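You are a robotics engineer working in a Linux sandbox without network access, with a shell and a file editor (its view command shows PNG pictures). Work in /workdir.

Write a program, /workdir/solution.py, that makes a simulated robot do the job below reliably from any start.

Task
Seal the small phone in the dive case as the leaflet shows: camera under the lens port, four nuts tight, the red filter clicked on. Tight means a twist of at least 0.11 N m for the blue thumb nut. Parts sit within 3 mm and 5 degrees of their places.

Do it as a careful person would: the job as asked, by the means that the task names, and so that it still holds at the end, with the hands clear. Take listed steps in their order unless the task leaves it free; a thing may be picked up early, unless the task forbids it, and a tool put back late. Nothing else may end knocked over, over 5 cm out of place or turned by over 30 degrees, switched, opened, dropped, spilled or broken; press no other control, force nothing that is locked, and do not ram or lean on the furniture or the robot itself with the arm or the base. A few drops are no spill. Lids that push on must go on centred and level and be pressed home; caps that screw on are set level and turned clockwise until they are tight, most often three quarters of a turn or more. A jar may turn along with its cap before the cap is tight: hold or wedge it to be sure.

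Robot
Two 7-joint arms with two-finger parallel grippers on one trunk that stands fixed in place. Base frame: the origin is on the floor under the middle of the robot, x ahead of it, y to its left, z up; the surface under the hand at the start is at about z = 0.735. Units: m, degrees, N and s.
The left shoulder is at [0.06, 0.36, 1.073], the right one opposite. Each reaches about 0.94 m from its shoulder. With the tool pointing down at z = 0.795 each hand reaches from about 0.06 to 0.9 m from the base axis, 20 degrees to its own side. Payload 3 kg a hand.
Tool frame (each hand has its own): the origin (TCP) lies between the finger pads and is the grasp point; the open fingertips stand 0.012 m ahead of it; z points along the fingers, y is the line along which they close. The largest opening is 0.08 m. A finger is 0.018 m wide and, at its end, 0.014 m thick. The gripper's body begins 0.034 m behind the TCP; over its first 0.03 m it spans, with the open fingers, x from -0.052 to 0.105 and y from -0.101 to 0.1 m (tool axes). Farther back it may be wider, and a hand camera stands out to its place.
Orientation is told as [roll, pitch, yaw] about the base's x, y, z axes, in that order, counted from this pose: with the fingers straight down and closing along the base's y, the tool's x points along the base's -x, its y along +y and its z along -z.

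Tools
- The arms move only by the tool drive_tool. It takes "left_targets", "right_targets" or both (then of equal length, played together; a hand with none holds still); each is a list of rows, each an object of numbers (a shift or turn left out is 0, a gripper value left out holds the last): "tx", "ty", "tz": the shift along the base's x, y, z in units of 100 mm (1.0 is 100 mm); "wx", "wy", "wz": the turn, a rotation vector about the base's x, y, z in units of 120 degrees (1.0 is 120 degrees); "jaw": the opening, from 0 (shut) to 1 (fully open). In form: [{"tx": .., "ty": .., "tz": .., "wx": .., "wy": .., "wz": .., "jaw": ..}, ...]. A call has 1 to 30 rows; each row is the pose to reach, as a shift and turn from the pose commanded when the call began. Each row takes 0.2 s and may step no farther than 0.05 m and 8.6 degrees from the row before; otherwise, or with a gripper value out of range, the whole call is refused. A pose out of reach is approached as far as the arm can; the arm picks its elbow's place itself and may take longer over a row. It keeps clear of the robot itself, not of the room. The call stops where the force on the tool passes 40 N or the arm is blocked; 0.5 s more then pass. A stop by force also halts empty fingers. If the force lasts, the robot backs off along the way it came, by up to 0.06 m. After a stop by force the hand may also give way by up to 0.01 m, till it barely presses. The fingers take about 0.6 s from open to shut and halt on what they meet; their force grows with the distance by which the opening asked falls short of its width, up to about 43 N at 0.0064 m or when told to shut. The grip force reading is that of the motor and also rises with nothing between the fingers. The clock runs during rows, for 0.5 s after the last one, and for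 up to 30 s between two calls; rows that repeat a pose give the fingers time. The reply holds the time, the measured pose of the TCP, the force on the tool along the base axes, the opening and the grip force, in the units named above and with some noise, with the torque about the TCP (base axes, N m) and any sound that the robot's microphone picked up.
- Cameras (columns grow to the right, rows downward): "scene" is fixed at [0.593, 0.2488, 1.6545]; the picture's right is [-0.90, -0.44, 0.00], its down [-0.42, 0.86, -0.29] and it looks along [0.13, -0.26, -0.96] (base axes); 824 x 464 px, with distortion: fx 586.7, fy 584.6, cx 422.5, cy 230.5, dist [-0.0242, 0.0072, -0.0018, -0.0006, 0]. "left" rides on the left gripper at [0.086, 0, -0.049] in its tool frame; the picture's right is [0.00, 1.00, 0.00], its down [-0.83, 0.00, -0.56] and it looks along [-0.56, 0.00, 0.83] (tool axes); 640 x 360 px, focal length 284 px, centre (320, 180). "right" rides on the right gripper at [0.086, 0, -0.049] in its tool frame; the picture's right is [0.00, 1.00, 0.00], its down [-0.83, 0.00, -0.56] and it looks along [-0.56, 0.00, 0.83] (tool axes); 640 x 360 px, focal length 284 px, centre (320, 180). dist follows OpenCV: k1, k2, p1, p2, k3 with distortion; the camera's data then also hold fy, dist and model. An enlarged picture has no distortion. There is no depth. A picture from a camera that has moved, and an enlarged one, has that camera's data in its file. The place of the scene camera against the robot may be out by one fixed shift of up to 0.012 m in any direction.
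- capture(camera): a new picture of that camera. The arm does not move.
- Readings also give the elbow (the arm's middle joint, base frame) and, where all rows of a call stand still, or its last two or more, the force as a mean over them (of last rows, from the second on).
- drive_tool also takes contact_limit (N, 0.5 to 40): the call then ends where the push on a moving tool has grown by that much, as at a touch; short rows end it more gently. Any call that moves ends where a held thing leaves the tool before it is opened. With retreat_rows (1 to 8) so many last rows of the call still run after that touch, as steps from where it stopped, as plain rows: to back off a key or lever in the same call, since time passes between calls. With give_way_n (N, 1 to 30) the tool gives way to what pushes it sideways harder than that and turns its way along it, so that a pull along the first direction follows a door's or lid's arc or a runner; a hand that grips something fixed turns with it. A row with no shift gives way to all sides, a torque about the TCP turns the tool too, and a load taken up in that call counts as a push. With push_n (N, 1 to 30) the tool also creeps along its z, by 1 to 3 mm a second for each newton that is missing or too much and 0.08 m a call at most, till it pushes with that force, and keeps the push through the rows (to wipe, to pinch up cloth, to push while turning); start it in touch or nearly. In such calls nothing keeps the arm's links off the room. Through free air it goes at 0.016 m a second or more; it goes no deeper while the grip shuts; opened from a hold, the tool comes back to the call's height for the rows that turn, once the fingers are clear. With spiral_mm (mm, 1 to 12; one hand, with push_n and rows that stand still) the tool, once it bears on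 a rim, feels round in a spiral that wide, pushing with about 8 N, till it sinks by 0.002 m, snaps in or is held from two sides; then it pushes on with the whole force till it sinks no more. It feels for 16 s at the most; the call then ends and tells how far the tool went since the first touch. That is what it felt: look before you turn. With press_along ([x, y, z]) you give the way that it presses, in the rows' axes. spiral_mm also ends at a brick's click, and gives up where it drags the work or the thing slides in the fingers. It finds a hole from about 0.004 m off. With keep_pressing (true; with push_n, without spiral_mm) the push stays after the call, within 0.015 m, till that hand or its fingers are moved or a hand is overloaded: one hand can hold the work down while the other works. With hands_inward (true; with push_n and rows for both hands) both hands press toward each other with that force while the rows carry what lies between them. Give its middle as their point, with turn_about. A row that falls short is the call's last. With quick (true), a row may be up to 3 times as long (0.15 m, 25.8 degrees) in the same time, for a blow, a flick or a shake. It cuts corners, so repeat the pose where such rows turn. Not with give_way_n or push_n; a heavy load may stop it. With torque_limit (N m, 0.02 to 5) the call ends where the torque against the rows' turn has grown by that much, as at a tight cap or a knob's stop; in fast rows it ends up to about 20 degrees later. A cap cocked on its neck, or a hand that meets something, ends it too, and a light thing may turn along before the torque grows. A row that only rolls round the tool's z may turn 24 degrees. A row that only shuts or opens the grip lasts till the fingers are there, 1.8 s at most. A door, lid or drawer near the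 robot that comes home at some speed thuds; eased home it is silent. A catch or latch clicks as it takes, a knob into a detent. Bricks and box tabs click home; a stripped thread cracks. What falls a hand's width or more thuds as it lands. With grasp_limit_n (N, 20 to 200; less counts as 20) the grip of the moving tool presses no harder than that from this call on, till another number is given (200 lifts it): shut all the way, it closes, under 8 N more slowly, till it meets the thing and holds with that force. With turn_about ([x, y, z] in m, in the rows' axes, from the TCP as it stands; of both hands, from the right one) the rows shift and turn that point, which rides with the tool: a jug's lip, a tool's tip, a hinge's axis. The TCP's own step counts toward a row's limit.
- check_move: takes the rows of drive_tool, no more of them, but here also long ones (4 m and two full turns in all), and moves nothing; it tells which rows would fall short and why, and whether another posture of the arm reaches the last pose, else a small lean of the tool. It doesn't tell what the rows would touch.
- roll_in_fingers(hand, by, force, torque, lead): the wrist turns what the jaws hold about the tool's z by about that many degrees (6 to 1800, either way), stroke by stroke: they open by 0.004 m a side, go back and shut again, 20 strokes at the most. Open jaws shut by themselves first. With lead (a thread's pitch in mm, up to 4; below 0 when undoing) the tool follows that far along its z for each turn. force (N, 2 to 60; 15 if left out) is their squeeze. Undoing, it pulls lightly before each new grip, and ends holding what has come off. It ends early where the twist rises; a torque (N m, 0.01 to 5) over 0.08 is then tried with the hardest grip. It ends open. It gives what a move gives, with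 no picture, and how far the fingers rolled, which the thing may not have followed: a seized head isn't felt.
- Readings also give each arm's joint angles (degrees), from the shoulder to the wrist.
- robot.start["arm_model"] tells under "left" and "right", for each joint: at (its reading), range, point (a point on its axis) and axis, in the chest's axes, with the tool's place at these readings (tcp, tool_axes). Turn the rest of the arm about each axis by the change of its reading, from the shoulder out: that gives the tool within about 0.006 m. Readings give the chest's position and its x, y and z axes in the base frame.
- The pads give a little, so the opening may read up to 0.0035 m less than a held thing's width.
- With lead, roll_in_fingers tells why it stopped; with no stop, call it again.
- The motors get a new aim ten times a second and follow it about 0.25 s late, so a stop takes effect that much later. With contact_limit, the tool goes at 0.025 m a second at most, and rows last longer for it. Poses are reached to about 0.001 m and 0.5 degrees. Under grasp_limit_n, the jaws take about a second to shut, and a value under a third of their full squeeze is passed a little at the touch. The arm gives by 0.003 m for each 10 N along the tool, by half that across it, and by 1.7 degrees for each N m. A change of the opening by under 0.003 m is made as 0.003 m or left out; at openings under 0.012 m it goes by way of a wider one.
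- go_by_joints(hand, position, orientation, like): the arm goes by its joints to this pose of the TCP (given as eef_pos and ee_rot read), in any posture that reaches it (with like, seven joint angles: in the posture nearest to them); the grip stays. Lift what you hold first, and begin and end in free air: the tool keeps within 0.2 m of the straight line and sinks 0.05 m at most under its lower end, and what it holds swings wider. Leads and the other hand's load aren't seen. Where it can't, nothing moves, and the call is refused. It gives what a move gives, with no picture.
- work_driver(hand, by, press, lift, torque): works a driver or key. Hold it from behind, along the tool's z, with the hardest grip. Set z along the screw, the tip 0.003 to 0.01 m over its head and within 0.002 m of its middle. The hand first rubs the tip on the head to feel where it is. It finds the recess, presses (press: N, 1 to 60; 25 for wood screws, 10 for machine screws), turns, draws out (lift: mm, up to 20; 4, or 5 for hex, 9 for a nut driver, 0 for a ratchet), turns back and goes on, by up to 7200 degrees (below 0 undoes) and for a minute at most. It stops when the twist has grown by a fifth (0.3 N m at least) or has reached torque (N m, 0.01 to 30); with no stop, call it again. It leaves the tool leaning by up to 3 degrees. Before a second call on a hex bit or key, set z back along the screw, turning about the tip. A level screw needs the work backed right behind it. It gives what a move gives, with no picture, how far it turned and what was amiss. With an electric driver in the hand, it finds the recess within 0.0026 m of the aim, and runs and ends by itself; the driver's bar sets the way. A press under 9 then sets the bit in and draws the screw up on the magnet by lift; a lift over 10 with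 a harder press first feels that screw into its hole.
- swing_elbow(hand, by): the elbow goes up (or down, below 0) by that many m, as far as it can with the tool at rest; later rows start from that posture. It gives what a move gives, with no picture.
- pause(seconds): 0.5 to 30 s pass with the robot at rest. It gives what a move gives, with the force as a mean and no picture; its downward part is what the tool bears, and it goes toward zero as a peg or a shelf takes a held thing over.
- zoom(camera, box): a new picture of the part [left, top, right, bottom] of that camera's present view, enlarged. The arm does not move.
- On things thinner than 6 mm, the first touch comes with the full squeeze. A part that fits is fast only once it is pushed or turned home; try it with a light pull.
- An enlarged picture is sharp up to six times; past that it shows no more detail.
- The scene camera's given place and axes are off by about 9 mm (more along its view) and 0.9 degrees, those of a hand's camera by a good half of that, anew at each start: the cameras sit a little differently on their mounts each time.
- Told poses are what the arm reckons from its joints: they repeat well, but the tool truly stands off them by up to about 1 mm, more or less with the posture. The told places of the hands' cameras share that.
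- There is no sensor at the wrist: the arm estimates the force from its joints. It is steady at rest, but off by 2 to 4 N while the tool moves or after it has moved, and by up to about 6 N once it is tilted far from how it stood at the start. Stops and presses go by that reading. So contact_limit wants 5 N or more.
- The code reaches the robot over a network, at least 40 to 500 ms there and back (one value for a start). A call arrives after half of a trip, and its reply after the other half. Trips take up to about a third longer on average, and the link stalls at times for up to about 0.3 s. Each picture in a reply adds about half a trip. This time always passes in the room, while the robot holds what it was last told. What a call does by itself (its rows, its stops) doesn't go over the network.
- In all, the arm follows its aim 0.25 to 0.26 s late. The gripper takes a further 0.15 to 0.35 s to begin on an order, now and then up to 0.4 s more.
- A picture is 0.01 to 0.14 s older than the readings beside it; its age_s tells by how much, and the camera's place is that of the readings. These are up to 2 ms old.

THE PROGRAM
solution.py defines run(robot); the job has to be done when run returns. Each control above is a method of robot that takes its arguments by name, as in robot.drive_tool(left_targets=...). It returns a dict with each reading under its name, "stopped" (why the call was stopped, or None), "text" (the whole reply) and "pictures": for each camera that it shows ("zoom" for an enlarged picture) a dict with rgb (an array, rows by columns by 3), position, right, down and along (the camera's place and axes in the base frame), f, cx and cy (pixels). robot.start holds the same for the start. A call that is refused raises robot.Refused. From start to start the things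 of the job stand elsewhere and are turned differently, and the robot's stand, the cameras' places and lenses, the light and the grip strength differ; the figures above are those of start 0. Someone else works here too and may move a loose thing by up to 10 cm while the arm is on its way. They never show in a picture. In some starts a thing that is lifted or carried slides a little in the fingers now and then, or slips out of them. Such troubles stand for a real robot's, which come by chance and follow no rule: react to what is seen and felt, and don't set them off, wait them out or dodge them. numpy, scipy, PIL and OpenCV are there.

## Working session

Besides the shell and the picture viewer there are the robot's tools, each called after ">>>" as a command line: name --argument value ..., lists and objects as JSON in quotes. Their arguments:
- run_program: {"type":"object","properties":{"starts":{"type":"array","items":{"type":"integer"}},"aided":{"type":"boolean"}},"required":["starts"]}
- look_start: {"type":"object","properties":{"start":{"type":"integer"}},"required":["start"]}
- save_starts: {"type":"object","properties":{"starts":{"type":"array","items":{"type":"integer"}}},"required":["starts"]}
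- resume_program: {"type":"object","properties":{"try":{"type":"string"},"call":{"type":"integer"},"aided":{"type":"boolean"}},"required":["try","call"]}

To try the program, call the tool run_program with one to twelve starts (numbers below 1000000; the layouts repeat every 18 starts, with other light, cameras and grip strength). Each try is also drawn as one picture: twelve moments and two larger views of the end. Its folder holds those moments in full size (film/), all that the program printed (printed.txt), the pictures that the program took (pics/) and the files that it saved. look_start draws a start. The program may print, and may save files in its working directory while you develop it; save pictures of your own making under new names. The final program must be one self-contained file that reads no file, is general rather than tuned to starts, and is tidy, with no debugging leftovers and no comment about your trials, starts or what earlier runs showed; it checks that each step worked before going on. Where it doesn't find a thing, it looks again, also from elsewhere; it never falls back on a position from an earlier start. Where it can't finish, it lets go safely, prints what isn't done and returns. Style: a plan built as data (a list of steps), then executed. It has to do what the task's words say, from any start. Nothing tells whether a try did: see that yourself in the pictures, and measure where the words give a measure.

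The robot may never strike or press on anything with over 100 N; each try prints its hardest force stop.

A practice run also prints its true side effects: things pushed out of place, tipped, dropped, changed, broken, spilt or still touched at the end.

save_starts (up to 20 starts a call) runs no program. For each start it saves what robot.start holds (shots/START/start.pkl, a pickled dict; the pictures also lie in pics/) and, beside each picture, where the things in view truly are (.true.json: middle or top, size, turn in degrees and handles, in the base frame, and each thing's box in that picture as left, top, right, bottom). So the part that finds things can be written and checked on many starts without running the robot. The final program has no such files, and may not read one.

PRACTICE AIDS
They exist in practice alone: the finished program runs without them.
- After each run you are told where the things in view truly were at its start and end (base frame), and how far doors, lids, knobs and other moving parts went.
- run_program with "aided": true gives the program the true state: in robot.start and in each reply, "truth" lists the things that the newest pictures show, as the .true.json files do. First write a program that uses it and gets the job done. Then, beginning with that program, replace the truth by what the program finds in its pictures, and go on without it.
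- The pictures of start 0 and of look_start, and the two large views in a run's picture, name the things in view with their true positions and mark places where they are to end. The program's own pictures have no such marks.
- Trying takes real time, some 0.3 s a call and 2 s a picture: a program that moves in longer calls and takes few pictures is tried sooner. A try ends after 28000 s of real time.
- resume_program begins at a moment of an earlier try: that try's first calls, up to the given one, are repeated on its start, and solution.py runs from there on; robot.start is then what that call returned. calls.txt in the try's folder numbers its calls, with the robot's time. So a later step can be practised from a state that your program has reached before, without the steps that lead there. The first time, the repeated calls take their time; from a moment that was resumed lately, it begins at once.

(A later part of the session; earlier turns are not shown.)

>>> run_program --starts '[0,1,2,5,7,9,12,15]'

```text
start 0: the program ran to its end; ended at 2078 s after 773 calls; force stops 0; side effects: none; picture: runs/026_start0/film.png
truly, at the start (base frame, m): dive housing middle [0.741, 0.0, 0.756], turned -93.0 degrees; small teal phone middle [0.696, 0.119, 0.745], turned 85.0 degrees; clear housing lid middle [0.71, -0.15, 0.75], turned -92.0 degrees; blue thumb nut middle [0.664, 0.269, 0.745], turned 28.0 degrees; blue thumb nut middle [0.691, 0.229, 0.746], turned 174.0 degrees; blue thumb nut middle [0.611, 0.237, 0.746], turned -15.0 degrees; blue thumb nut middle [0.862, 0.109, 0.746], turned 175.0 degrees; red lens filter middle [0.617, -0.009, 0.747], turned -2.0 degrees; dive case board middle [0.734, 0.0, 0.738], turned -93.0 degrees
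truly, at the end (base frame, m): dive housing middle [0.453, -0.018, 0.75], turned -94.0 degrees; small teal phone middle [0.461, -0.019, 0.743], turned -94.0 degrees; clear housing lid middle [0.461, -0.019, 0.76], turned -95.0 degrees; blue thumb nut middle [0.391, 0.024, 0.761], turned -174.0 degrees; blue thumb nut middle [0.385, -0.051, 0.761], turned -174.0 degrees; blue thumb nut middle [0.536, 0.013, 0.761], turned 156.0 degrees; blue thumb nut middle [0.531, -0.062, 0.761], turned 11.0 degrees; red lens filter middle [0.505, -0.023, 0.764], turned 157.0 degrees
1.364 ]
[ 2004.7 c727 p146]    elbow right [ 69.5  50.9 -44.4] [ 0.2131 -0.1161  1.2268] -> [ 47.3  40.9 -17.1] [ 0.2579 -0.1811  1.2599]
[ 2004.7 c728 p147]   fit filter q 0.84 [617.9  -8.4 746.1] yaw 62.1 tilt 1.8 | d [-2.   0.2 -1.5] 
[ 2008.5 c732 p148]   fit filter q 0.78 [618.3  -8.7 746.1] yaw 61.5 tilt 0.0 | d [ 0.4 -0.3  0. ] 
[ 2013.8 c734 p148]    feel right 16.0 short 0.0 F [-3.3 -0.3  2.4] gap 0.0468
[ 2017.7 c736 p148]   grasp filter right cost 0.0 final True lean 0 yaw 17 stretch 0.582 open 47 gap 34.2 grip 26.6 held [0.1 0.  8.5] 0
[ 2025.0 c740 p149]   fit filter q 0.77 [508.7 -22.3 812. ] yaw 175.7 tilt 1.9 | d [1.5 0.5 0.6] 
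[ 2025.0 c741 p150]   fit housing q 0.97 [461.3 -18.5 734.6] yaw -4.7 tilt 0.3 | d [-0.8  1.3 -0.4] 
[ 2030.1 c743 p150]    feel right 12.0 short 7.5 F [-3.3 -1.6  2.8] gap 0.0342
[ 2032.3 c744 p150]    press 8 {} moved [ 0.1  0.1 -0.2] 
[ 2035.6 c745 p150]    drive_tool ["right joints allow a turn about the tool's z of: [300.0, -110.0]", 'the right tool went since the first touch: [-0.0009, -0.0009, -0.006]', 'hardest press of base, trunk or arm so far: 34 N', 'stops so far: 1', 'stopped in row 7 (right hand): it sank and bears again, or is held from two sides; the commanded pose is now the measured one']
[ 2035.6 c745 p150]    press 8 {'spiral_mm': 3} moved [-0.8 -0.9 -6.2] 
[ 2047.4 c755 p154]   fit housing q 0.75 [461.5 -18.3 734.1] yaw -4.7 tilt 0.5 | d [ 0.2  0.3 -0.5] 
[ 2047.4 c755 p154]   fit filter q 0.76 [505.6 -22.8 764.6] yaw -27.9 tilt 2.7 | d [-0.6 -0.8 -1. ] 
[ 2047.4 c755 p154]   measured filter [44.3 -1.  30.5] yaw -23.3 tilt 2.7
[ 2047.4 c755 p154] == 18 click the filter on  (real 960 s, table 735.1)
[ 2051.0 c757 p155]   fit housing q 0.72 [461.7 -18.6 734.6] yaw -4.7 tilt 0.2 | d [ 0.1 -0.3  0.5] 
[ 2055.9 c759 p155]    feel right 10.0 short 4.8 F [-3.9 -1.2  4.5] gap 0.0
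[ 2058.2 c760 p155]    press 15 {} moved [ 0.2  0.2 -0.4] 
[ 2060.4 c761 p155]    drive_tool ['heard: snap']
[ 2060.4 c761 p155]    press 20 {} moved [-0.1 -0.2 -1. ] snap
[ 2070.2 c770 p159]   fit housing q 0.82 [461.7 -18.3 734.3] yaw -4.7 tilt 0.4 | d [ 0.1  0.4 -0.3] 
[ 2070.2 c770 p159]   fit filter q 0.79 [506.  -22.9 763.7] yaw -39.7 tilt 1.7 | d [ 0.1  0.4 -1.3] 
[ 2070.2 c770 p159]   measured filter [44.5 -0.9 29.4] yaw -34.9 tilt 1.7
[ 2070.2 c770 p159] == 19 draw the hands back  (real 971 s, table 735.1)
Done: the phone is sealed in, four nuts are tight and the filter is clicked on.
[ 2077.7 c773 p159] end real 973 s

start 1: the program ran to its end; ended at 1723 s after 722 calls; force stops 0; side effects: none; picture: runs/026_start1/film.png
truly, at the start (base frame, m): dive housing middle [0.749, -0.046, 0.756], turned -89.0 degrees; small teal phone middle [0.764, 0.064, 0.745], turned -75.0 degrees; clear housing lid middle [0.755, -0.268, 0.75], turned -167.0 degrees; blue thumb nut middle [0.691, 0.165, 0.746], turned -104.0 degrees; blue thumb nut middle [0.803, 0.214, 0.746], turned -12.0 degrees; blue thumb nut middle [0.61, 0.018, 0.746], turned 9.0 degrees; blue thumb nut middle [0.888, 0.056, 0.743], turned 82.0 degrees; red lens filter middle [0.642, 0.218, 0.746], turned -156.0 degrees; dive case board middle [0.741, -0.046, 0.738], turned -89.0 degrees
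truly, at the end (base frame, m): dive housing middle [0.453, -0.057, 0.75], turned -92.0 degrees; small teal phone middle [0.461, -0.057, 0.743], turned -92.0 degrees; clear housing lid middle [0.461, -0.057, 0.76], turned -92.0 degrees; blue thumb nut middle [0.387, -0.093, 0.761], turned -126.0 degrees; blue thumb nut middle [0.389, -0.017, 0.761], turned -4.0 degrees; blue thumb nut middle [0.535, -0.021, 0.761], turned -22.0 degrees; blue thumb nut middle [0.533, -0.097, 0.761], turned 35.0 degrees; red lens filter middle [0.642, 0.218, 0.746], turned -156.0 degrees; dive case board middle [0.741, -0.046, 0.738], turned -89.0 degrees
, 'strokes: 2', 'stopped: the twist at the wrist rose to the torque asked for']
[ 1700.1 c704 p172] == 16 tighten nuts 3 and 4  (real 825 s, table 735.1)
[ 1701.2 c705 p172]    elbow right [ 67.4  12.  -54.1] [ 0.1651 -0.281   1.372 ] -> [ 67.6  12.  -54.1] [ 0.1651 -0.281   1.372 ]
[ 1702.5 c706 p172]    drive_tool ["right hand out of reach, approached as far as the arm can: row 1 (row 1: the arm would meet the robot's body; short by 0.015 m and"]
Setback at 'tighten nuts 3 and 4': the right arm stopped: out of reach
[ 1709.9 c709 p172]    elbow right [ 83.6   3.  -73.3] [ 0.143  -0.329   1.3868] -> [ 83.6   3.  -73.3] [ 0.143  -0.329   1.3868]
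[ 1710.8 c710 p172]    drive_tool ["right hand out of reach, approached as far as the arm can: row 1 (row 1: the arm would meet the robot's body; short by 0.032 m and"]
Setback at 'tighten nuts 3 and 4': the right arm stopped: out of reach
[ 1713.0 c712 p172]    elbow right [ 85.8   2.5 -75.6] [ 0.142  -0.3321  1.388 ] -> [ 85.8   2.5 -75.6] [ 0.142  -0.3321  1.388 ]
[ 1713.9 c713 p172]    drive_tool ['right hand out of reach, approached as far as the arm can: row 1 (row 1: joint 4 at its end (1 is at the shoulder); short by 0.033']
Setback at 'tighten nuts 3 and 4': the right arm stopped: out of reach
[ 1716.0 c715 p172]    elbow right [ 85.8   2.5 -75.6] [ 0.142  -0.3321  1.388 ] -> [ 85.8   2.5 -75.6] [ 0.142  -0.3321  1.388 ]
[ 1717.0 c716 p172]    drive_tool ['right hand out of reach, approached as far as the arm can: row 1 (row 1: joint 4 at its end (1 is at the shoulder); short by 0.033']
Setback at 'tighten nuts 3 and 4': the right arm stopped: out of reach
[ 1719.1 c718 p172]    elbow right [ 85.8   2.5 -75.6] [ 0.142  -0.3321  1.388 ] -> [ 85.8   2.5 -75.6] [ 0.142  -0.3321  1.388 ]
[ 1720.0 c719 p172]    drive_tool ['right hand out of reach, approached as far as the arm can: row 1 (row 1: joint 4 at its end (1 is at the shoulder); short by 0.033']
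Setback at 'tighten nuts 3 and 4': the right arm stopped: out of reach
[ 1722.1 c721 p172]    elbow right [ 85.8   2.5 -75.6] [ 0.142  -0.3321  1.388 ] -> [ 85.8   2.5 -75.6] [ 0.142  -0.3321  1.388 ]
[ 1723.0 c722 p172]    drive_tool ['right hand out of reach, approached as far as the arm can: row 1 (row 1: joint 4 at its end (1 is at the shoulder); short by 0.033']
The hands are not clear: the right arm stopped: out of reach
Not done: tighten nuts 3 and 4; set the filter on the port; click the filter on; draw the hands back
[ 1723.0 c722 p172] end real 832 s

start 2: the program ran to its end; ended at 1391 s after 568 calls; force stops 0; side effects: none; picture: runs/026_start2/film.png
truly, at the start (base frame, m): dive housing middle [0.638, 0.124, 0.756], turned -93.0 degrees; small teal phone middle [0.679, 0.31, 0.745], turned 148.0 degrees; clear housing lid middle [0.574, -0.11, 0.75], turned 43.0 degrees; blue thumb nut middle [0.587, 0.203, 0.746], turned -178.0 degrees; blue thumb nut middle [0.584, 0.322, 0.746], turned 0.0 degrees; blue thumb nut middle [0.496, 0.307, 0.743], turned -63.0 degrees; blue thumb nut middle [0.772, 0.265, 0.746], turned 95.0 degrees; red lens filter middle [0.499, 0.237, 0.747], turned 172.0 degrees; dive case leaflet middle [0.921, -0.022, 0.868], turned -93.0 degrees; dive case board middle [0.631, 0.125, 0.738], turned -93.0 degrees
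truly, at the end (base frame, m): dive housing middle [0.359, 0.013, 0.75], turned -93.0 degrees; small teal phone middle [0.366, 0.013, 0.743], turned -93.0 degrees; clear housing lid middle [0.366, 0.012, 0.76], turned -93.0 degrees; blue thumb nut middle [0.441, 0.047, 0.761], turned 48.0 degrees; blue thumb nut middle [0.295, 0.055, 0.761], turned 62.0 degrees; blue thumb nut middle [0.291, -0.021, 0.761], turned -123.0 degrees; blue thumb nut middle [0.437, -0.029, 0.761], turned -68.0 degrees; red lens filter middle [0.499, 0.237, 0.747], turned 172.0 degrees; dive case board middle [0.631, 0.125, 0.738], turned -93.0 degrees
540 p127]    roll_in_fingers ['fingers rolled: 10.0', 'strokes: 2', 'stopped: the twist at the wrist rose to the torque asked for']
[ 1359.9 c547 p127]    roll_in_fingers ['fingers rolled: 10.0', 'strokes: 2', 'stopped: the twist at the wrist rose to the torque asked for']
[ 1370.5 c552 p127]    drive_tool ['right hand out of reach, approached as far as the arm can: row 4 (row 4: joint 4, 6 at its end (1 is at the shoulder); short by 0.']
Setback at 'tighten nuts 1 and 2': the right arm stopped: out of reach
[ 1377.8 c555 p127]    elbow right [ 4.  15.6 59. ] [ 0.18  -0.281  1.366] -> [ 4.  15.6 59. ] [ 0.18  -0.281  1.366]
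[ 1380.1 c556 p127]    drive_tool ['right hand out of reach, approached as far as the arm can: row 6 (row 6: joint 5, 6 at its end (1 is at the shoulder); short by 0.']
Setback at 'tighten nuts 1 and 2': the right arm stopped: out of reach
[ 1382.1 c558 p127]    elbow right [-90.2   9.9 110.2] [ 0.1369 -0.387   1.3892] -> [-90.2   9.9 110.2] [ 0.1369 -0.387   1.3892]
[ 1382.9 c559 p127]    drive_tool ['right hand out of reach, approached as far as the arm can: row 1 (row 1: joint 5, 6 at its end (1 is at the shoulder); short by 0.']
Setback at 'tighten nuts 1 and 2': the right arm stopped: out of reach
[ 1384.9 c561 p127]    elbow right [-90.1  10.1 109.6] [ 0.1379 -0.388   1.389 ] -> [-90.1  10.1 109.6] [ 0.1379 -0.388   1.389 ]
[ 1385.7 c562 p127]    drive_tool ['right hand out of reach, approached as far as the arm can: row 1 (row 1: joint 5, 6 at its end (1 is at the shoulder); short by 0.']
Setback at 'tighten nuts 1 and 2': the right arm stopped: out of reach
[ 1387.7 c564 p127]    elbow right [-90.6  10.2 110. ] [ 0.137  -0.389   1.3889] -> [-90.6  10.2 110. ] [ 0.137  -0.389   1.3889]
[ 1388.6 c565 p127]    drive_tool ['right hand out of reach, approached as far as the arm can: row 1 (row 1: joint 5, 6 at its end (1 is at the shoulder); short by 0.']
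Setback at 'tighten nuts 1 and 2': the right arm stopped: out of reach
[ 1390.5 c567 p127]    elbow right [-90.3  10.4 109.2] [ 0.1381 -0.3901  1.389 ] -> [-90.3  10.4 109.2] [ 0.138  -0.3909  1.389 ]
[ 1391.4 c568 p127]    drive_tool ['right hand out of reach, approached as far as the arm can: row 1 (row 1: joint 5, 6 at its end (1 is at the shoulder); short by 0.']
The hands are not clear: the right arm stopped: out of reach
Not done: tighten nuts 1 and 2; tighten nuts 3 and 4; set the filter on the port; click the filter on; draw the hands back
[ 1391.4 c568 p127] end real 661 s

start 5: the program ran to its end; ended at 1544 s after 632 calls; force stops 0; side effects: none; picture: runs/026_start5/film.png
truly, at the start (base frame, m): dive housing middle [0.791, -0.051, 0.756], turned -13.0 degrees; small teal phone middle [0.776, 0.137, 0.745], turned 98.0 degrees; clear housing lid middle [0.671, -0.236, 0.75], turned -115.0 degrees; blue thumb nut middle [0.774, 0.262, 0.744], turned 123.0 degrees; blue thumb nut middle [0.609, 0.028, 0.746], turned -48.0 degrees; blue thumb nut middle [0.596, -0.027, 0.746], turned -156.0 degrees; blue thumb nut middle [0.84, 0.215, 0.746], turned -145.0 degrees; red lens filter middle [0.616, 0.161, 0.747], turned 59.0 degrees; dive case board middle [0.723, -0.005, 0.738], turned -92.0 degrees
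truly, at the end (base frame, m): dive housing middle [0.433, -0.025, 0.75], turned -93.0 degrees; small teal phone middle [0.44, -0.026, 0.743], turned -93.0 degrees; clear housing lid middle [0.441, -0.025, 0.76], turned -93.0 degrees; blue thumb nut middle [0.369, 0.017, 0.761], turned 166.0 degrees; blue thumb nut middle [0.365, -0.059, 0.761], turned 45.0 degrees; blue thumb nut middle [0.515, 0.008, 0.761], turned -78.0 degrees; blue thumb nut middle [0.511, -0.068, 0.761], turned 141.0 degrees; red lens filter middle [0.616, 0.161, 0.747], turned 59.0 degrees; dive case board middle [0.723, -0.005, 0.738], turned -92.0 degrees
, 'strokes: 2', 'stopped: the twist at the wrist rose to the torque asked for']
[ 1521.3 c614 p149] == 16 tighten nuts 3 and 4  (real 726 s, table 734.7)
[ 1522.4 c615 p149]    elbow right [ 90.8  16.5 -67.7] [ 0.135  -0.2389  1.3671] -> [ 90.9  16.4 -67.8] [ 0.134  -0.2399  1.3669]
[ 1523.3 c616 p149]    drive_tool ["right hand out of reach, approached as far as the arm can: row 1 (row 1: the arm would meet the robot's body; short by 0.019 m and"]
Setback at 'tighten nuts 3 and 4': the right arm stopped: out of reach
[ 1530.9 c619 p149]    elbow right [ 93.5  13.3 -72. ] [ 0.132  -0.2581  1.3753] -> [ 93.5  13.3 -72. ] [ 0.132  -0.2581  1.3753]
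[ 1531.9 c620 p149]    drive_tool ["right hand out of reach, approached as far as the arm can: row 1 (row 1: the arm would meet the robot's body; short by 0.04 m and "]
Setback at 'tighten nuts 3 and 4': the right arm stopped: out of reach
[ 1534.0 c622 p149]    elbow right [ 93.5  13.3 -72. ] [ 0.132  -0.2581  1.3753] -> [ 93.5  13.3 -72. ] [ 0.132  -0.2581  1.3753]
[ 1534.9 c623 p149]    drive_tool ["right hand out of reach, approached as far as the arm can: row 1 (row 1: the arm would meet the robot's body; short by 0.04 m and "]
Setback at 'tighten nuts 3 and 4': the right arm stopped: out of reach
[ 1537.0 c625 p149]    elbow right [ 93.5  13.3 -72. ] [ 0.132  -0.2581  1.3753] -> [ 93.5  13.3 -72. ] [ 0.132  -0.2581  1.3753]
[ 1538.0 c626 p149]    drive_tool ["right hand out of reach, approached as far as the arm can: row 1 (row 1: the arm would meet the robot's body; short by 0.04 m and "]
Setback at 'tighten nuts 3 and 4': the right arm stopped: out of reach
[ 1540.1 c628 p149]    elbow right [ 93.5  13.3 -72. ] [ 0.132  -0.2581  1.3753] -> [ 93.5  13.3 -72. ] [ 0.132  -0.2581  1.3753]
[ 1541.0 c629 p149]    drive_tool ["right hand out of reach, approached as far as the arm can: row 1 (row 1: the arm would meet the robot's body; short by 0.04 m and "]
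Setback at 'tighten nuts 3 and 4': the right arm stopped: out of reach
[ 1543.2 c631 p149]    elbow right [ 93.5  13.3 -72. ] [ 0.132  -0.2581  1.3753] -> [ 93.5  13.3 -72. ] [ 0.132  -0.2581  1.3753]
[ 1544.1 c632 p149]    drive_tool ["right hand out of reach, approached as far as the arm can: row 1 (row 1: the arm would meet the robot's body; short by 0.04 m and "]
The hands are not clear: the right arm stopped: out of reach
Not done: tighten nuts 3 and 4; set the filter on the port; click the filter on; draw the hands back
[ 1544.1 c632 p149] end real 733 s

start 7: the program ran to its end; ended at 1631 s after 711 calls; force stops 0; side effects: none; picture: runs/026_start7/film.png
truly, at the start (base frame, m): dive housing middle [0.65, -0.011, 0.756], turned -93.0 degrees; small teal phone middle [0.681, 0.141, 0.745], turned 91.0 degrees; clear housing lid middle [0.686, -0.207, 0.75], turned 147.0 degrees; blue thumb nut middle [0.533, 0.072, 0.746], turned 127.0 degrees; blue thumb nut middle [0.512, 0.031, 0.746], turned 70.0 degrees; blue thumb nut middle [0.526, 0.232, 0.746], turned 157.0 degrees; blue thumb nut middle [0.784, 0.01, 0.744], turned -109.0 degrees; red lens filter middle [0.524, 0.163, 0.747], turned 35.0 degrees; dive case board middle [0.642, -0.01, 0.738], turned -93.0 degrees; dive case leaflet middle [0.941, -0.022, 0.868], turned -82.0 degrees
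truly, at the end (base frame, m): dive housing middle [0.376, -0.025, 0.75], turned -96.0 degrees; small teal phone middle [0.383, -0.027, 0.743], turned -96.0 degrees; clear housing lid middle [0.384, -0.026, 0.76], turned -96.0 degrees; blue thumb nut middle [0.459, 0.005, 0.761], turned 71.0 degrees; blue thumb nut middle [0.452, -0.071, 0.761], turned -58.0 degrees; blue thumb nut middle [0.307, -0.057, 0.761], turned -173.0 degrees; blue thumb nut middle [0.314, 0.019, 0.761], turned -15.0 degrees; red lens filter middle [0.525, 0.163, 0.747], turned 35.0 degrees; dive case board middle [0.643, -0.01, 0.738], turned -93.0 degrees
for']
[ 1598.6 c689 p157]    roll_in_fingers ['fingers rolled: 11.0', 'strokes: 2', 'stopped: the twist at the wrist rose to the torque asked for']
[ 1608.5 c694 p157]    drive_tool ['right hand out of reach, approached as far as the arm can: row 4 (row 4: joint 4, 6 at its end (1 is at the shoulder); short by 0.']
Setback at 'tighten nuts 1 and 2': the right arm stopped: out of reach
[ 1610.2 c695 p157]    elbow left [-23.7  25.4  46.5] [0.2551 0.38   1.3341] -> [15.8 17.6  8.7] [0.223  0.301  1.3491]
[ 1617.3 c698 p157]    elbow right [ 2.9 15.8 53.8] [ 0.189  -0.2869  1.3639] -> [ 2.9 15.8 53.8] [ 0.189  -0.2869  1.3639]
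[ 1619.7 c699 p157]    drive_tool ['right hand out of reach, approached as far as the arm can: row 6 (row 6: joint 5, 6 at its end (1 is at the shoulder); short by 0.']
Setback at 'tighten nuts 1 and 2': the right arm stopped: out of reach
[ 1621.6 c701 p157]    elbow right [-85.9   9.4 105.2] [ 0.1419 -0.385   1.3877] -> [-85.9   9.4 105.2] [ 0.1419 -0.385   1.3877]
[ 1622.4 c702 p157]    drive_tool ['right hand out of reach, approached as far as the arm can: row 1 (row 1: joint 5, 6 at its end (1 is at the shoulder); short by 0.']
Setback at 'tighten nuts 1 and 2': the right arm stopped: out of reach
[ 1624.3 c704 p157]    elbow right [-85.8   9.7 104.6] [ 0.1421 -0.387   1.3881] -> [-85.8   9.7 104.6] [ 0.1421 -0.387   1.3881]
[ 1625.1 c705 p157]    drive_tool ['right hand out of reach, approached as far as the arm can: row 1 (row 1: joint 5, 6 at its end (1 is at the shoulder); short by 0.']
Setback at 'tighten nuts 1 and 2': the right arm stopped: out of reach
[ 1627.1 c707 p157]    elbow right [-86.   10.2 104.3] [ 0.1421 -0.3901  1.3881] -> [-86.   10.2 104.3] [ 0.1421 -0.3901  1.3881]
[ 1627.9 c708 p157]    drive_tool ['right hand out of reach, approached as far as the arm can: row 1 (row 1: joint 5, 6 at its end (1 is at the shoulder); short by 0.']
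Setback at 'tighten nuts 1 and 2': the right arm stopped: out of reach
[ 1629.8 c710 p157]    elbow right [-87.6   9.2 104.8] [ 0.141  -0.3869  1.388 ] -> [-87.6   9.2 104.8] [ 0.141  -0.3869  1.388 ]
[ 1630.7 c711 p157]    drive_tool ['right hand out of reach, approached as far as the arm can: row 1 (row 1: joint 5, 6 at its end (1 is at the shoulder); short by 0.']
The hands are not clear: the right arm stopped: out of reach
Not done: tighten nuts 1 and 2; tighten nuts 3 and 4; set the filter on the port; click the filter on; draw the hands back
[ 1630.7 c711 p157] end real 850 s

start 9: the program ran to its end; ended at 1766 s after 813 calls; force stops 0; side effects: none; picture: runs/026_start9/film.png
truly, at the start (base frame, m): dive housing middle [0.558, -0.184, 0.756], turned -3.0 degrees; small teal phone middle [0.765, -0.079, 0.745], turned -171.0 degrees; clear housing lid middle [0.72, -0.339, 0.75], turned -147.0 degrees; blue thumb nut middle [0.62, -0.023, 0.746], turned 73.0 degrees; blue thumb nut middle [0.575, 0.062, 0.746], turned 47.0 degrees; blue thumb nut middle [0.614, 0.048, 0.746], turned -16.0 degrees; blue thumb nut middle [0.833, -0.051, 0.744], turned 108.0 degrees; red lens filter middle [0.549, 0.12, 0.745], turned 119.0 degrees; dive case board middle [0.69, -0.145, 0.738], turned -90.0 degrees
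truly, at the end (base frame, m): dive housing middle [0.42, -0.003, 0.75], turned 83.0 degrees; small teal phone middle [0.412, -0.002, 0.743], turned 83.0 degrees; clear housing lid middle [0.412, -0.001, 0.76], turned 83.0 degrees; blue thumb nut middle [0.489, 0.027, 0.761], turned 122.0 degrees; blue thumb nut middle [0.335, -0.031, 0.761], turned 5.0 degrees; blue thumb nut middle [0.48, -0.048, 0.761], turned -83.0 degrees; blue thumb nut middle [0.345, 0.045, 0.761], turned 30.0 degrees; red lens filter middle [0.549, 0.12, 0.745], turned 119.0 degrees; dive case board middle [0.69, -0.145, 0.738], turned -90.0 degrees; short pink lead middle [0.568, 0.639, 0.737]; narrow pink plug middle [0.652, 0.619, 0.739], turned -90.0 degrees
nuts 3 and 4  (real 903 s, table 734.9)
[ 1742.3 c794 p191]    elbow right [12.2  9.  38.3] [ 0.1601 -0.2861  1.3751] -> [12.3  9.  38.3] [ 0.1601 -0.2861  1.3751]
[ 1745.3 c795 p191]    drive_tool ['right hand out of reach, approached as far as the arm can: row 6 (row 6: joint 5, 6 at its end (1 is at the shoulder); short by 0.']
Setback at 'tighten nuts 3 and 4': the right arm stopped: out of reach
[ 1746.7 c796 p191]    elbow left [-25.7  28.3  45.4] [0.2659 0.394  1.3241] -> [-1.3 21.4 21.8] [0.2469 0.334  1.339 ]
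[ 1754.8 c800 p191]    elbow right [-80.5   9.4  98.9] [ 0.1469 -0.385   1.3871] -> [-80.5   9.4  98.9] [ 0.1469 -0.385   1.3871]
[ 1755.6 c801 p191]    drive_tool ['right hand out of reach, approached as far as the arm can: row 1 (row 1: joint 5, 6 at its end (1 is at the shoulder); short by 0.']
Setback at 'tighten nuts 3 and 4': the right arm stopped: out of reach
[ 1757.5 c803 p191]    elbow right [-80.4   9.3  98.5] [ 0.1469 -0.385   1.3871] -> [-80.4   9.3  98.5] [ 0.1469 -0.385   1.3871]
[ 1758.2 c804 p191]    drive_tool ['right hand out of reach, approached as far as the arm can: row 1 (row 1: joint 5, 6 at its end (1 is at the shoulder); short by 0.']
Setback at 'tighten nuts 3 and 4': the right arm stopped: out of reach
[ 1760.1 c806 p191]    elbow right [-81.7   9.7  99.5] [ 0.146  -0.3878  1.3869] -> [-81.7   9.7  99.5] [ 0.146  -0.3878  1.3869]
[ 1760.8 c807 p191]    drive_tool ['right hand out of reach, approached as far as the arm can: row 1 (row 1: joint 5, 6 at its end (1 is at the shoulder); short by 0.']
Setback at 'tighten nuts 3 and 4': the right arm stopped: out of reach
[ 1762.7 c809 p191]    elbow right [-81.6   9.6  99.1] [ 0.146  -0.3878  1.3869] -> [-81.6   9.7  99.1] [ 0.146  -0.3878  1.3869]
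[ 1763.5 c810 p191]    drive_tool ['right hand out of reach, approached as far as the arm can: row 1 (row 1: joint 5, 6 at its end (1 is at the shoulder); short by 0.']
Setback at 'tighten nuts 3 and 4': the right arm stopped: out of reach
[ 1765.3 c812 p191]    elbow right [-82.4  10.   99.6] [ 0.1459 -0.3901  1.3868] -> [-82.4  10.   99.6] [ 0.1459 -0.3901  1.3868]
[ 1766.1 c813 p191]    drive_tool ['right hand out of reach, approached as far as the arm can: row 1 (row 1: joint 5, 6 at its end (1 is at the shoulder); short by 0.']
The hands are not clear: the right arm stopped: out of reach
Not done: tighten nuts 3 and 4; set the filter on the port; click the filter on; draw the hands back
[ 1766.1 c813 p191] end real 911 s

start 12: the program ran to its end; ended at 2011 s after 756 calls; force stops 0; side effects: none; picture: runs/026_start12/film.png
truly, at the start (base frame, m): dive housing middle [0.553, 0.008, 0.756], turned 55.0 degrees; small teal phone middle [0.544, 0.222, 0.745], turned -174.0 degrees; clear housing lid middle [0.63, -0.189, 0.75], turned -173.0 degrees; blue thumb nut middle [0.705, 0.013, 0.746], turned 20.0 degrees; blue thumb nut middle [0.642, 0.201, 0.746], turned -121.0 degrees; blue thumb nut middle [0.774, 0.276, 0.743], turned -4.0 degrees; blue thumb nut middle [0.778, 0.031, 0.74], turned 172.0 degrees; red lens filter middle [0.67, 0.258, 0.747], turned -15.0 degrees; dive case board middle [0.629, 0.01, 0.738], turned -93.0 degrees
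truly, at the end (base frame, m): dive housing middle [0.543, 0.003, 0.756], turned 51.0 degrees; small teal phone middle [0.537, 0.008, 0.749], turned 51.0 degrees; clear housing lid middle [0.537, 0.008, 0.766], turned 51.0 degrees; blue thumb nut middle [0.456, 0.025, 0.767], turned 124.0 degrees; blue thumb nut middle [0.617, -0.009, 0.767], turned 166.0 degrees; blue thumb nut middle [0.504, 0.084, 0.767], turned 124.0 degrees; blue thumb nut middle [0.569, -0.068, 0.767], turned -15.0 degrees; red lens filter middle [0.503, 0.036, 0.77], turned 48.0 degrees
 asked for']
[ 1864.2 c687 p159]    roll_in_fingers ['fingers rolled: 19.0', 'strokes: 2', 'stopped: the twist at the wrist rose to the torque asked for']
[ 1889.0 c693 p159]    roll_in_fingers ['fingers rolled: 33.0', 'strokes: 2', 'stopped: the twist at the wrist rose to the torque asked for']
[ 1911.7 c699 p159]    roll_in_fingers ['fingers rolled: 0.0', 'strokes: 2', 'stopped: the twist at the wrist rose to the torque asked for']
[ 1921.6 c704 p159] == 17 set the filter on the port  (real 905 s, table 734.8)
[ 1931.5 c709 p159]    elbow left [-35.5  18.6  52.4] [0.2189 0.3931 1.3561] -> [-20.5  14.9  40.2] [0.2121 0.36   1.3621]
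[ 1938.6 c714 p161]   fit filter q 0.82 [670.4 258.2 747.8] yaw -116.6 tilt 1.7 | d [1.  0.4 0.4] 
[ 1944.8 c718 p162]   fit filter q 0.83 [670.2 258.3 747.8] yaw -116.8 tilt 0.0 | d [-0.2  0.1  0. ] 
[ 1950.4 c720 p162]    feel left 16.0 short 0.0 F [-1.1  0.7  1.4] gap 0.0468
[ 1954.5 c722 p162]   grasp filter left cost 0.0 final True lean 0 yaw -102 stretch 0.542 open 47 gap 34.2 grip 27.1 held [0.5 0.  8.3] 0
[ 1959.1 c725 p163]   fit filter q 0.86 [502.6  34.5 817.2] yaw -38.6 tilt 0.6 | d [ 0.6 -0.2  0.3] 
[ 1959.1 c726 p164]   fit housing q 0.94 [537.6   8.4 741.6] yaw 141.1 tilt 0.1 | d [0.8 0.9 1. ] 
[ 1965.3 c728 p164]    feel left 12.0 short 0.0 F [-0.6  0.2  2.4] gap 0.0342
[ 1978.5 c738 p168]   fit housing q 0.97 [537.4   8.4 741.4] yaw 141.1 tilt 0.2 | d [-0.1  0.  -0.2] 
[ 1978.5 c738 p168]   fit filter q 0.78 [503.6  35.9 771.4] yaw -134.5 tilt 1.0 | d [-0.2 -0.3 -1.4] 
[ 1978.5 c738 p168]   measured filter [43.6 -0.2 30. ] yaw 84.4 tilt 1.0
[ 1978.5 c738 p168] == 18 click the filter on  (real 927 s, table 734.8)
[ 1982.4 c740 p169]   fit housing q 0.85 [537.3   8.3 742. ] yaw 141.1 tilt 0.2 | d [-0.2 -0.1  0.7] 
[ 1987.7 c742 p169]    feel left 10.0 short 4.4 F [-4.2  2.1  2. ] gap 0.0
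[ 1990.0 c743 p169]    press 15 {} moved [ 0.2 -0.3 -0.4] 
[ 1992.4 c744 p169]    drive_tool ['heard: snap']
[ 1992.4 c744 p169]    press 20 {} moved [ 0.   0.  -0.9] snap
[ 2003.1 c753 p173]   fit housing q 0.97 [537.5   8.  741.6] yaw 141.1 tilt 0.2 | d [ 0.2 -0.3 -0.4] 
[ 2003.1 c753 p173]   fit filter q 0.78 [503.4  35.5 770.9] yaw -136.0 tilt 0.7 | d [-0.1 -0.3 -1. ] 
[ 2003.1 c753 p173]   measured filter [43.9 -0.  29.3] yaw 82.9 tilt 0.7
[ 2003.1 c753 p173] == 19 draw the hands back  (real 939 s, table 734.8)
Done: the phone is sealed in, four nuts are tight and the filter is clicked on.
[ 2010.9 c756 p173] end real 941 s

start 15: the program ran to its end; ended at 1814 s after 683 calls; force stops 0; side effects: none; picture: runs/026_start15/film.png
truly, at the start (base frame, m): dive housing middle [0.694, -0.185, 0.756], turned 116.0 degrees; small teal phone middle [0.774, 0.081, 0.745], turned 86.0 degrees; clear housing lid middle [0.647, -0.385, 0.75], turned -27.0 degrees; blue thumb nut middle [0.59, 0.014, 0.746], turned 163.0 degrees; blue thumb nut middle [0.546, 0.002, 0.74], turned -130.0 degrees; blue thumb nut middle [0.705, -0.001, 0.746], turned -5.0 degrees; blue thumb nut middle [0.821, -0.044, 0.746], turned -114.0 degrees; red lens filter middle [0.648, -0.046, 0.747], turned -96.0 degrees; dive case board middle [0.693, -0.183, 0.738], turned -91.0 degrees
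truly, at the end (base frame, m): dive housing middle [0.414, -0.077, 0.75], turned 84.0 degrees; small teal phone middle [0.406, -0.077, 0.743], turned 84.0 degrees; clear housing lid middle [0.406, -0.076, 0.76], turned 84.0 degrees; blue thumb nut middle [0.483, -0.047, 0.761], turned 4.0 degrees; blue thumb nut middle [0.329, -0.106, 0.761], turned 176.0 degrees; blue thumb nut middle [0.474, -0.122, 0.761], turned 2.0 degrees; blue thumb nut middle [0.338, -0.031, 0.761], turned -140.0 degrees; red lens filter middle [0.648, -0.046, 0.747], turned -96.0 degrees; dive case board middle [0.693, -0.183, 0.738], turned -91.0 degrees; short pink lead middle [0.568, 0.639, 0.737]; narrow pink plug middle [0.652, 0.619, 0.739], turned -90.0 degrees
for']
[ 1772.4 c660 p156]    roll_in_fingers ['fingers rolled: 20.0', 'strokes: 2', 'stopped: the twist at the wrist rose to the torque asked for']
[ 1783.1 c665 p156]    drive_tool ['right hand out of reach, approached as far as the arm can: row 3 (row 3: joint 4, 6 at its end (1 is at the shoulder); short by 0.']
Setback at 'tighten nuts 1 and 2': the right arm stopped: out of reach
[ 1785.5 c666 p156]    elbow left [-39.1  56.1  68. ] [0.325  0.477  1.2241] -> [ 3.9 24.8 24.4] [0.2582 0.312  1.3279]
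[ 1795.1 c670 p156]    elbow right [ 4.4 16.5 43.9] [ 0.202  -0.2921  1.359 ] -> [ 4.4 16.5 43.9] [ 0.202  -0.2921  1.359 ]
[ 1798.4 c671 p156]    drive_tool ['right hand out of reach, approached as far as the arm can: row 6 (row 6: joint 5, 6 at its end (1 is at the shoulder); short by 0.']
Setback at 'tighten nuts 1 and 2': the right arm stopped: out of reach
[ 1800.9 c673 p156]    elbow right [-77.4   9.4  94.8] [ 0.1499 -0.386   1.3858] -> [-77.4   9.4  94.8] [ 0.1499 -0.386   1.3858]
[ 1802.1 c674 p156]    drive_tool ['right hand out of reach, approached as far as the arm can: row 1 (row 1: joint 5, 6 at its end (1 is at the shoulder); short by 0.']
Setback at 'tighten nuts 1 and 2': the right arm stopped: out of reach
[ 1804.8 c676 p156]    elbow right [-77.8   9.4  94.9] [ 0.15   -0.387   1.3858] -> [-77.8   9.4  94.9] [ 0.15   -0.387   1.3858]
[ 1805.9 c677 p156]    drive_tool ['right hand out of reach, approached as far as the arm can: row 1 (row 1: joint 5, 6 at its end (1 is at the shoulder); short by 0.']
Setback at 'tighten nuts 1 and 2': the right arm stopped: out of reach
[ 1808.6 c679 p156]    elbow right [-78.7   9.6  95.5] [ 0.1489 -0.3882  1.386 ] -> [-78.7   9.6  95.5] [ 0.1489 -0.3882  1.386 ]
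[ 1809.7 c680 p156]    drive_tool ['right hand out of reach, approached as far as the arm can: row 1 (row 1: joint 5, 6 at its end (1 is at the shoulder); short by 0.']
Setback at 'tighten nuts 1 and 2': the right arm stopped: out of reach
[ 1812.3 c682 p156]    elbow right [-79.    9.9  95.5] [ 0.1491 -0.3899  1.3857] -> [-79.    9.9  95.5] [ 0.1491 -0.3899  1.3857]
[ 1813.4 c683 p156]    drive_tool ['right hand out of reach, approached as far as the arm can: row 1 (row 1: joint 5, 6 at its end (1 is at the shoulder); short by 0.']
The hands are not clear: the right arm stopped: out of reach
Not done: tighten nuts 1 and 2; tighten nuts 3 and 4; set the filter on the port; click the filter on; draw the hands back
[ 1813.4 c683 p156] end real 812 s
```

```bash
cd /workdir; ls; ls src w runs | head -120; wc -l src/*.py
```

```text
pics
runs
shots
solution.py
src
start0
w
runs:
002_start0
003_start7
004_start7
005_start17
006_start0
007_start0
008_start12
009_start7
010_start7
011_start7
012_start7
013_start7
014_start7
015_start7
016_start7
017_start7
018_start7
019_start7
020_start7
021_start7
022_start0
022_start1
022_start3
023_start1
024_start0
025_start0
026_start0
026_start1
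026_start12
026_start15
026_start2
026_start5
026_start7
026_start9

src:
a_geo.py
b_shapes.py
c_vision.py
d_arm.py
e_bench.py
f_job.py

w:
a.png
b.png
ba.py
build.py
c.png
d.png
dev.py
e1.py
e2.py
e3.py
e3h.py
e4.py
e5.py
e5h.py
ed.py
fh.pkl
fh.py
fh0.png
fh1.png
fh2.png
fh2.py
fh3.png
fh4.png
fh5.png
fh6.png
fk.py
fl.py
fl0.png
fl1.png
fl2.png
fl2.py
fl3.png
fl4.png
fl5.png
fl6.png
fl7.png
fp0.png
fp1.png
fp2.png
fp3.png
hand0.png
hand1.png
hand2.png
lib0.py
log.py
m0.png
m1.png
m2.png
mont.py
off.py
off2.py
off3.py
offl.py
picmap.py
r2.py
src_old
src_v1
t1.py
t2.py
t3.py
t4.py
t5.py
t6.py
tile.py
top.py
v.png
x1.py
x2.py
  145 src/a_geo.py
  143 src/b_shapes.py
  203 src/c_vision.py
  189 src/d_arm.py
  121 src/e_bench.py
  454 src/f_job.py
 1255 total
```

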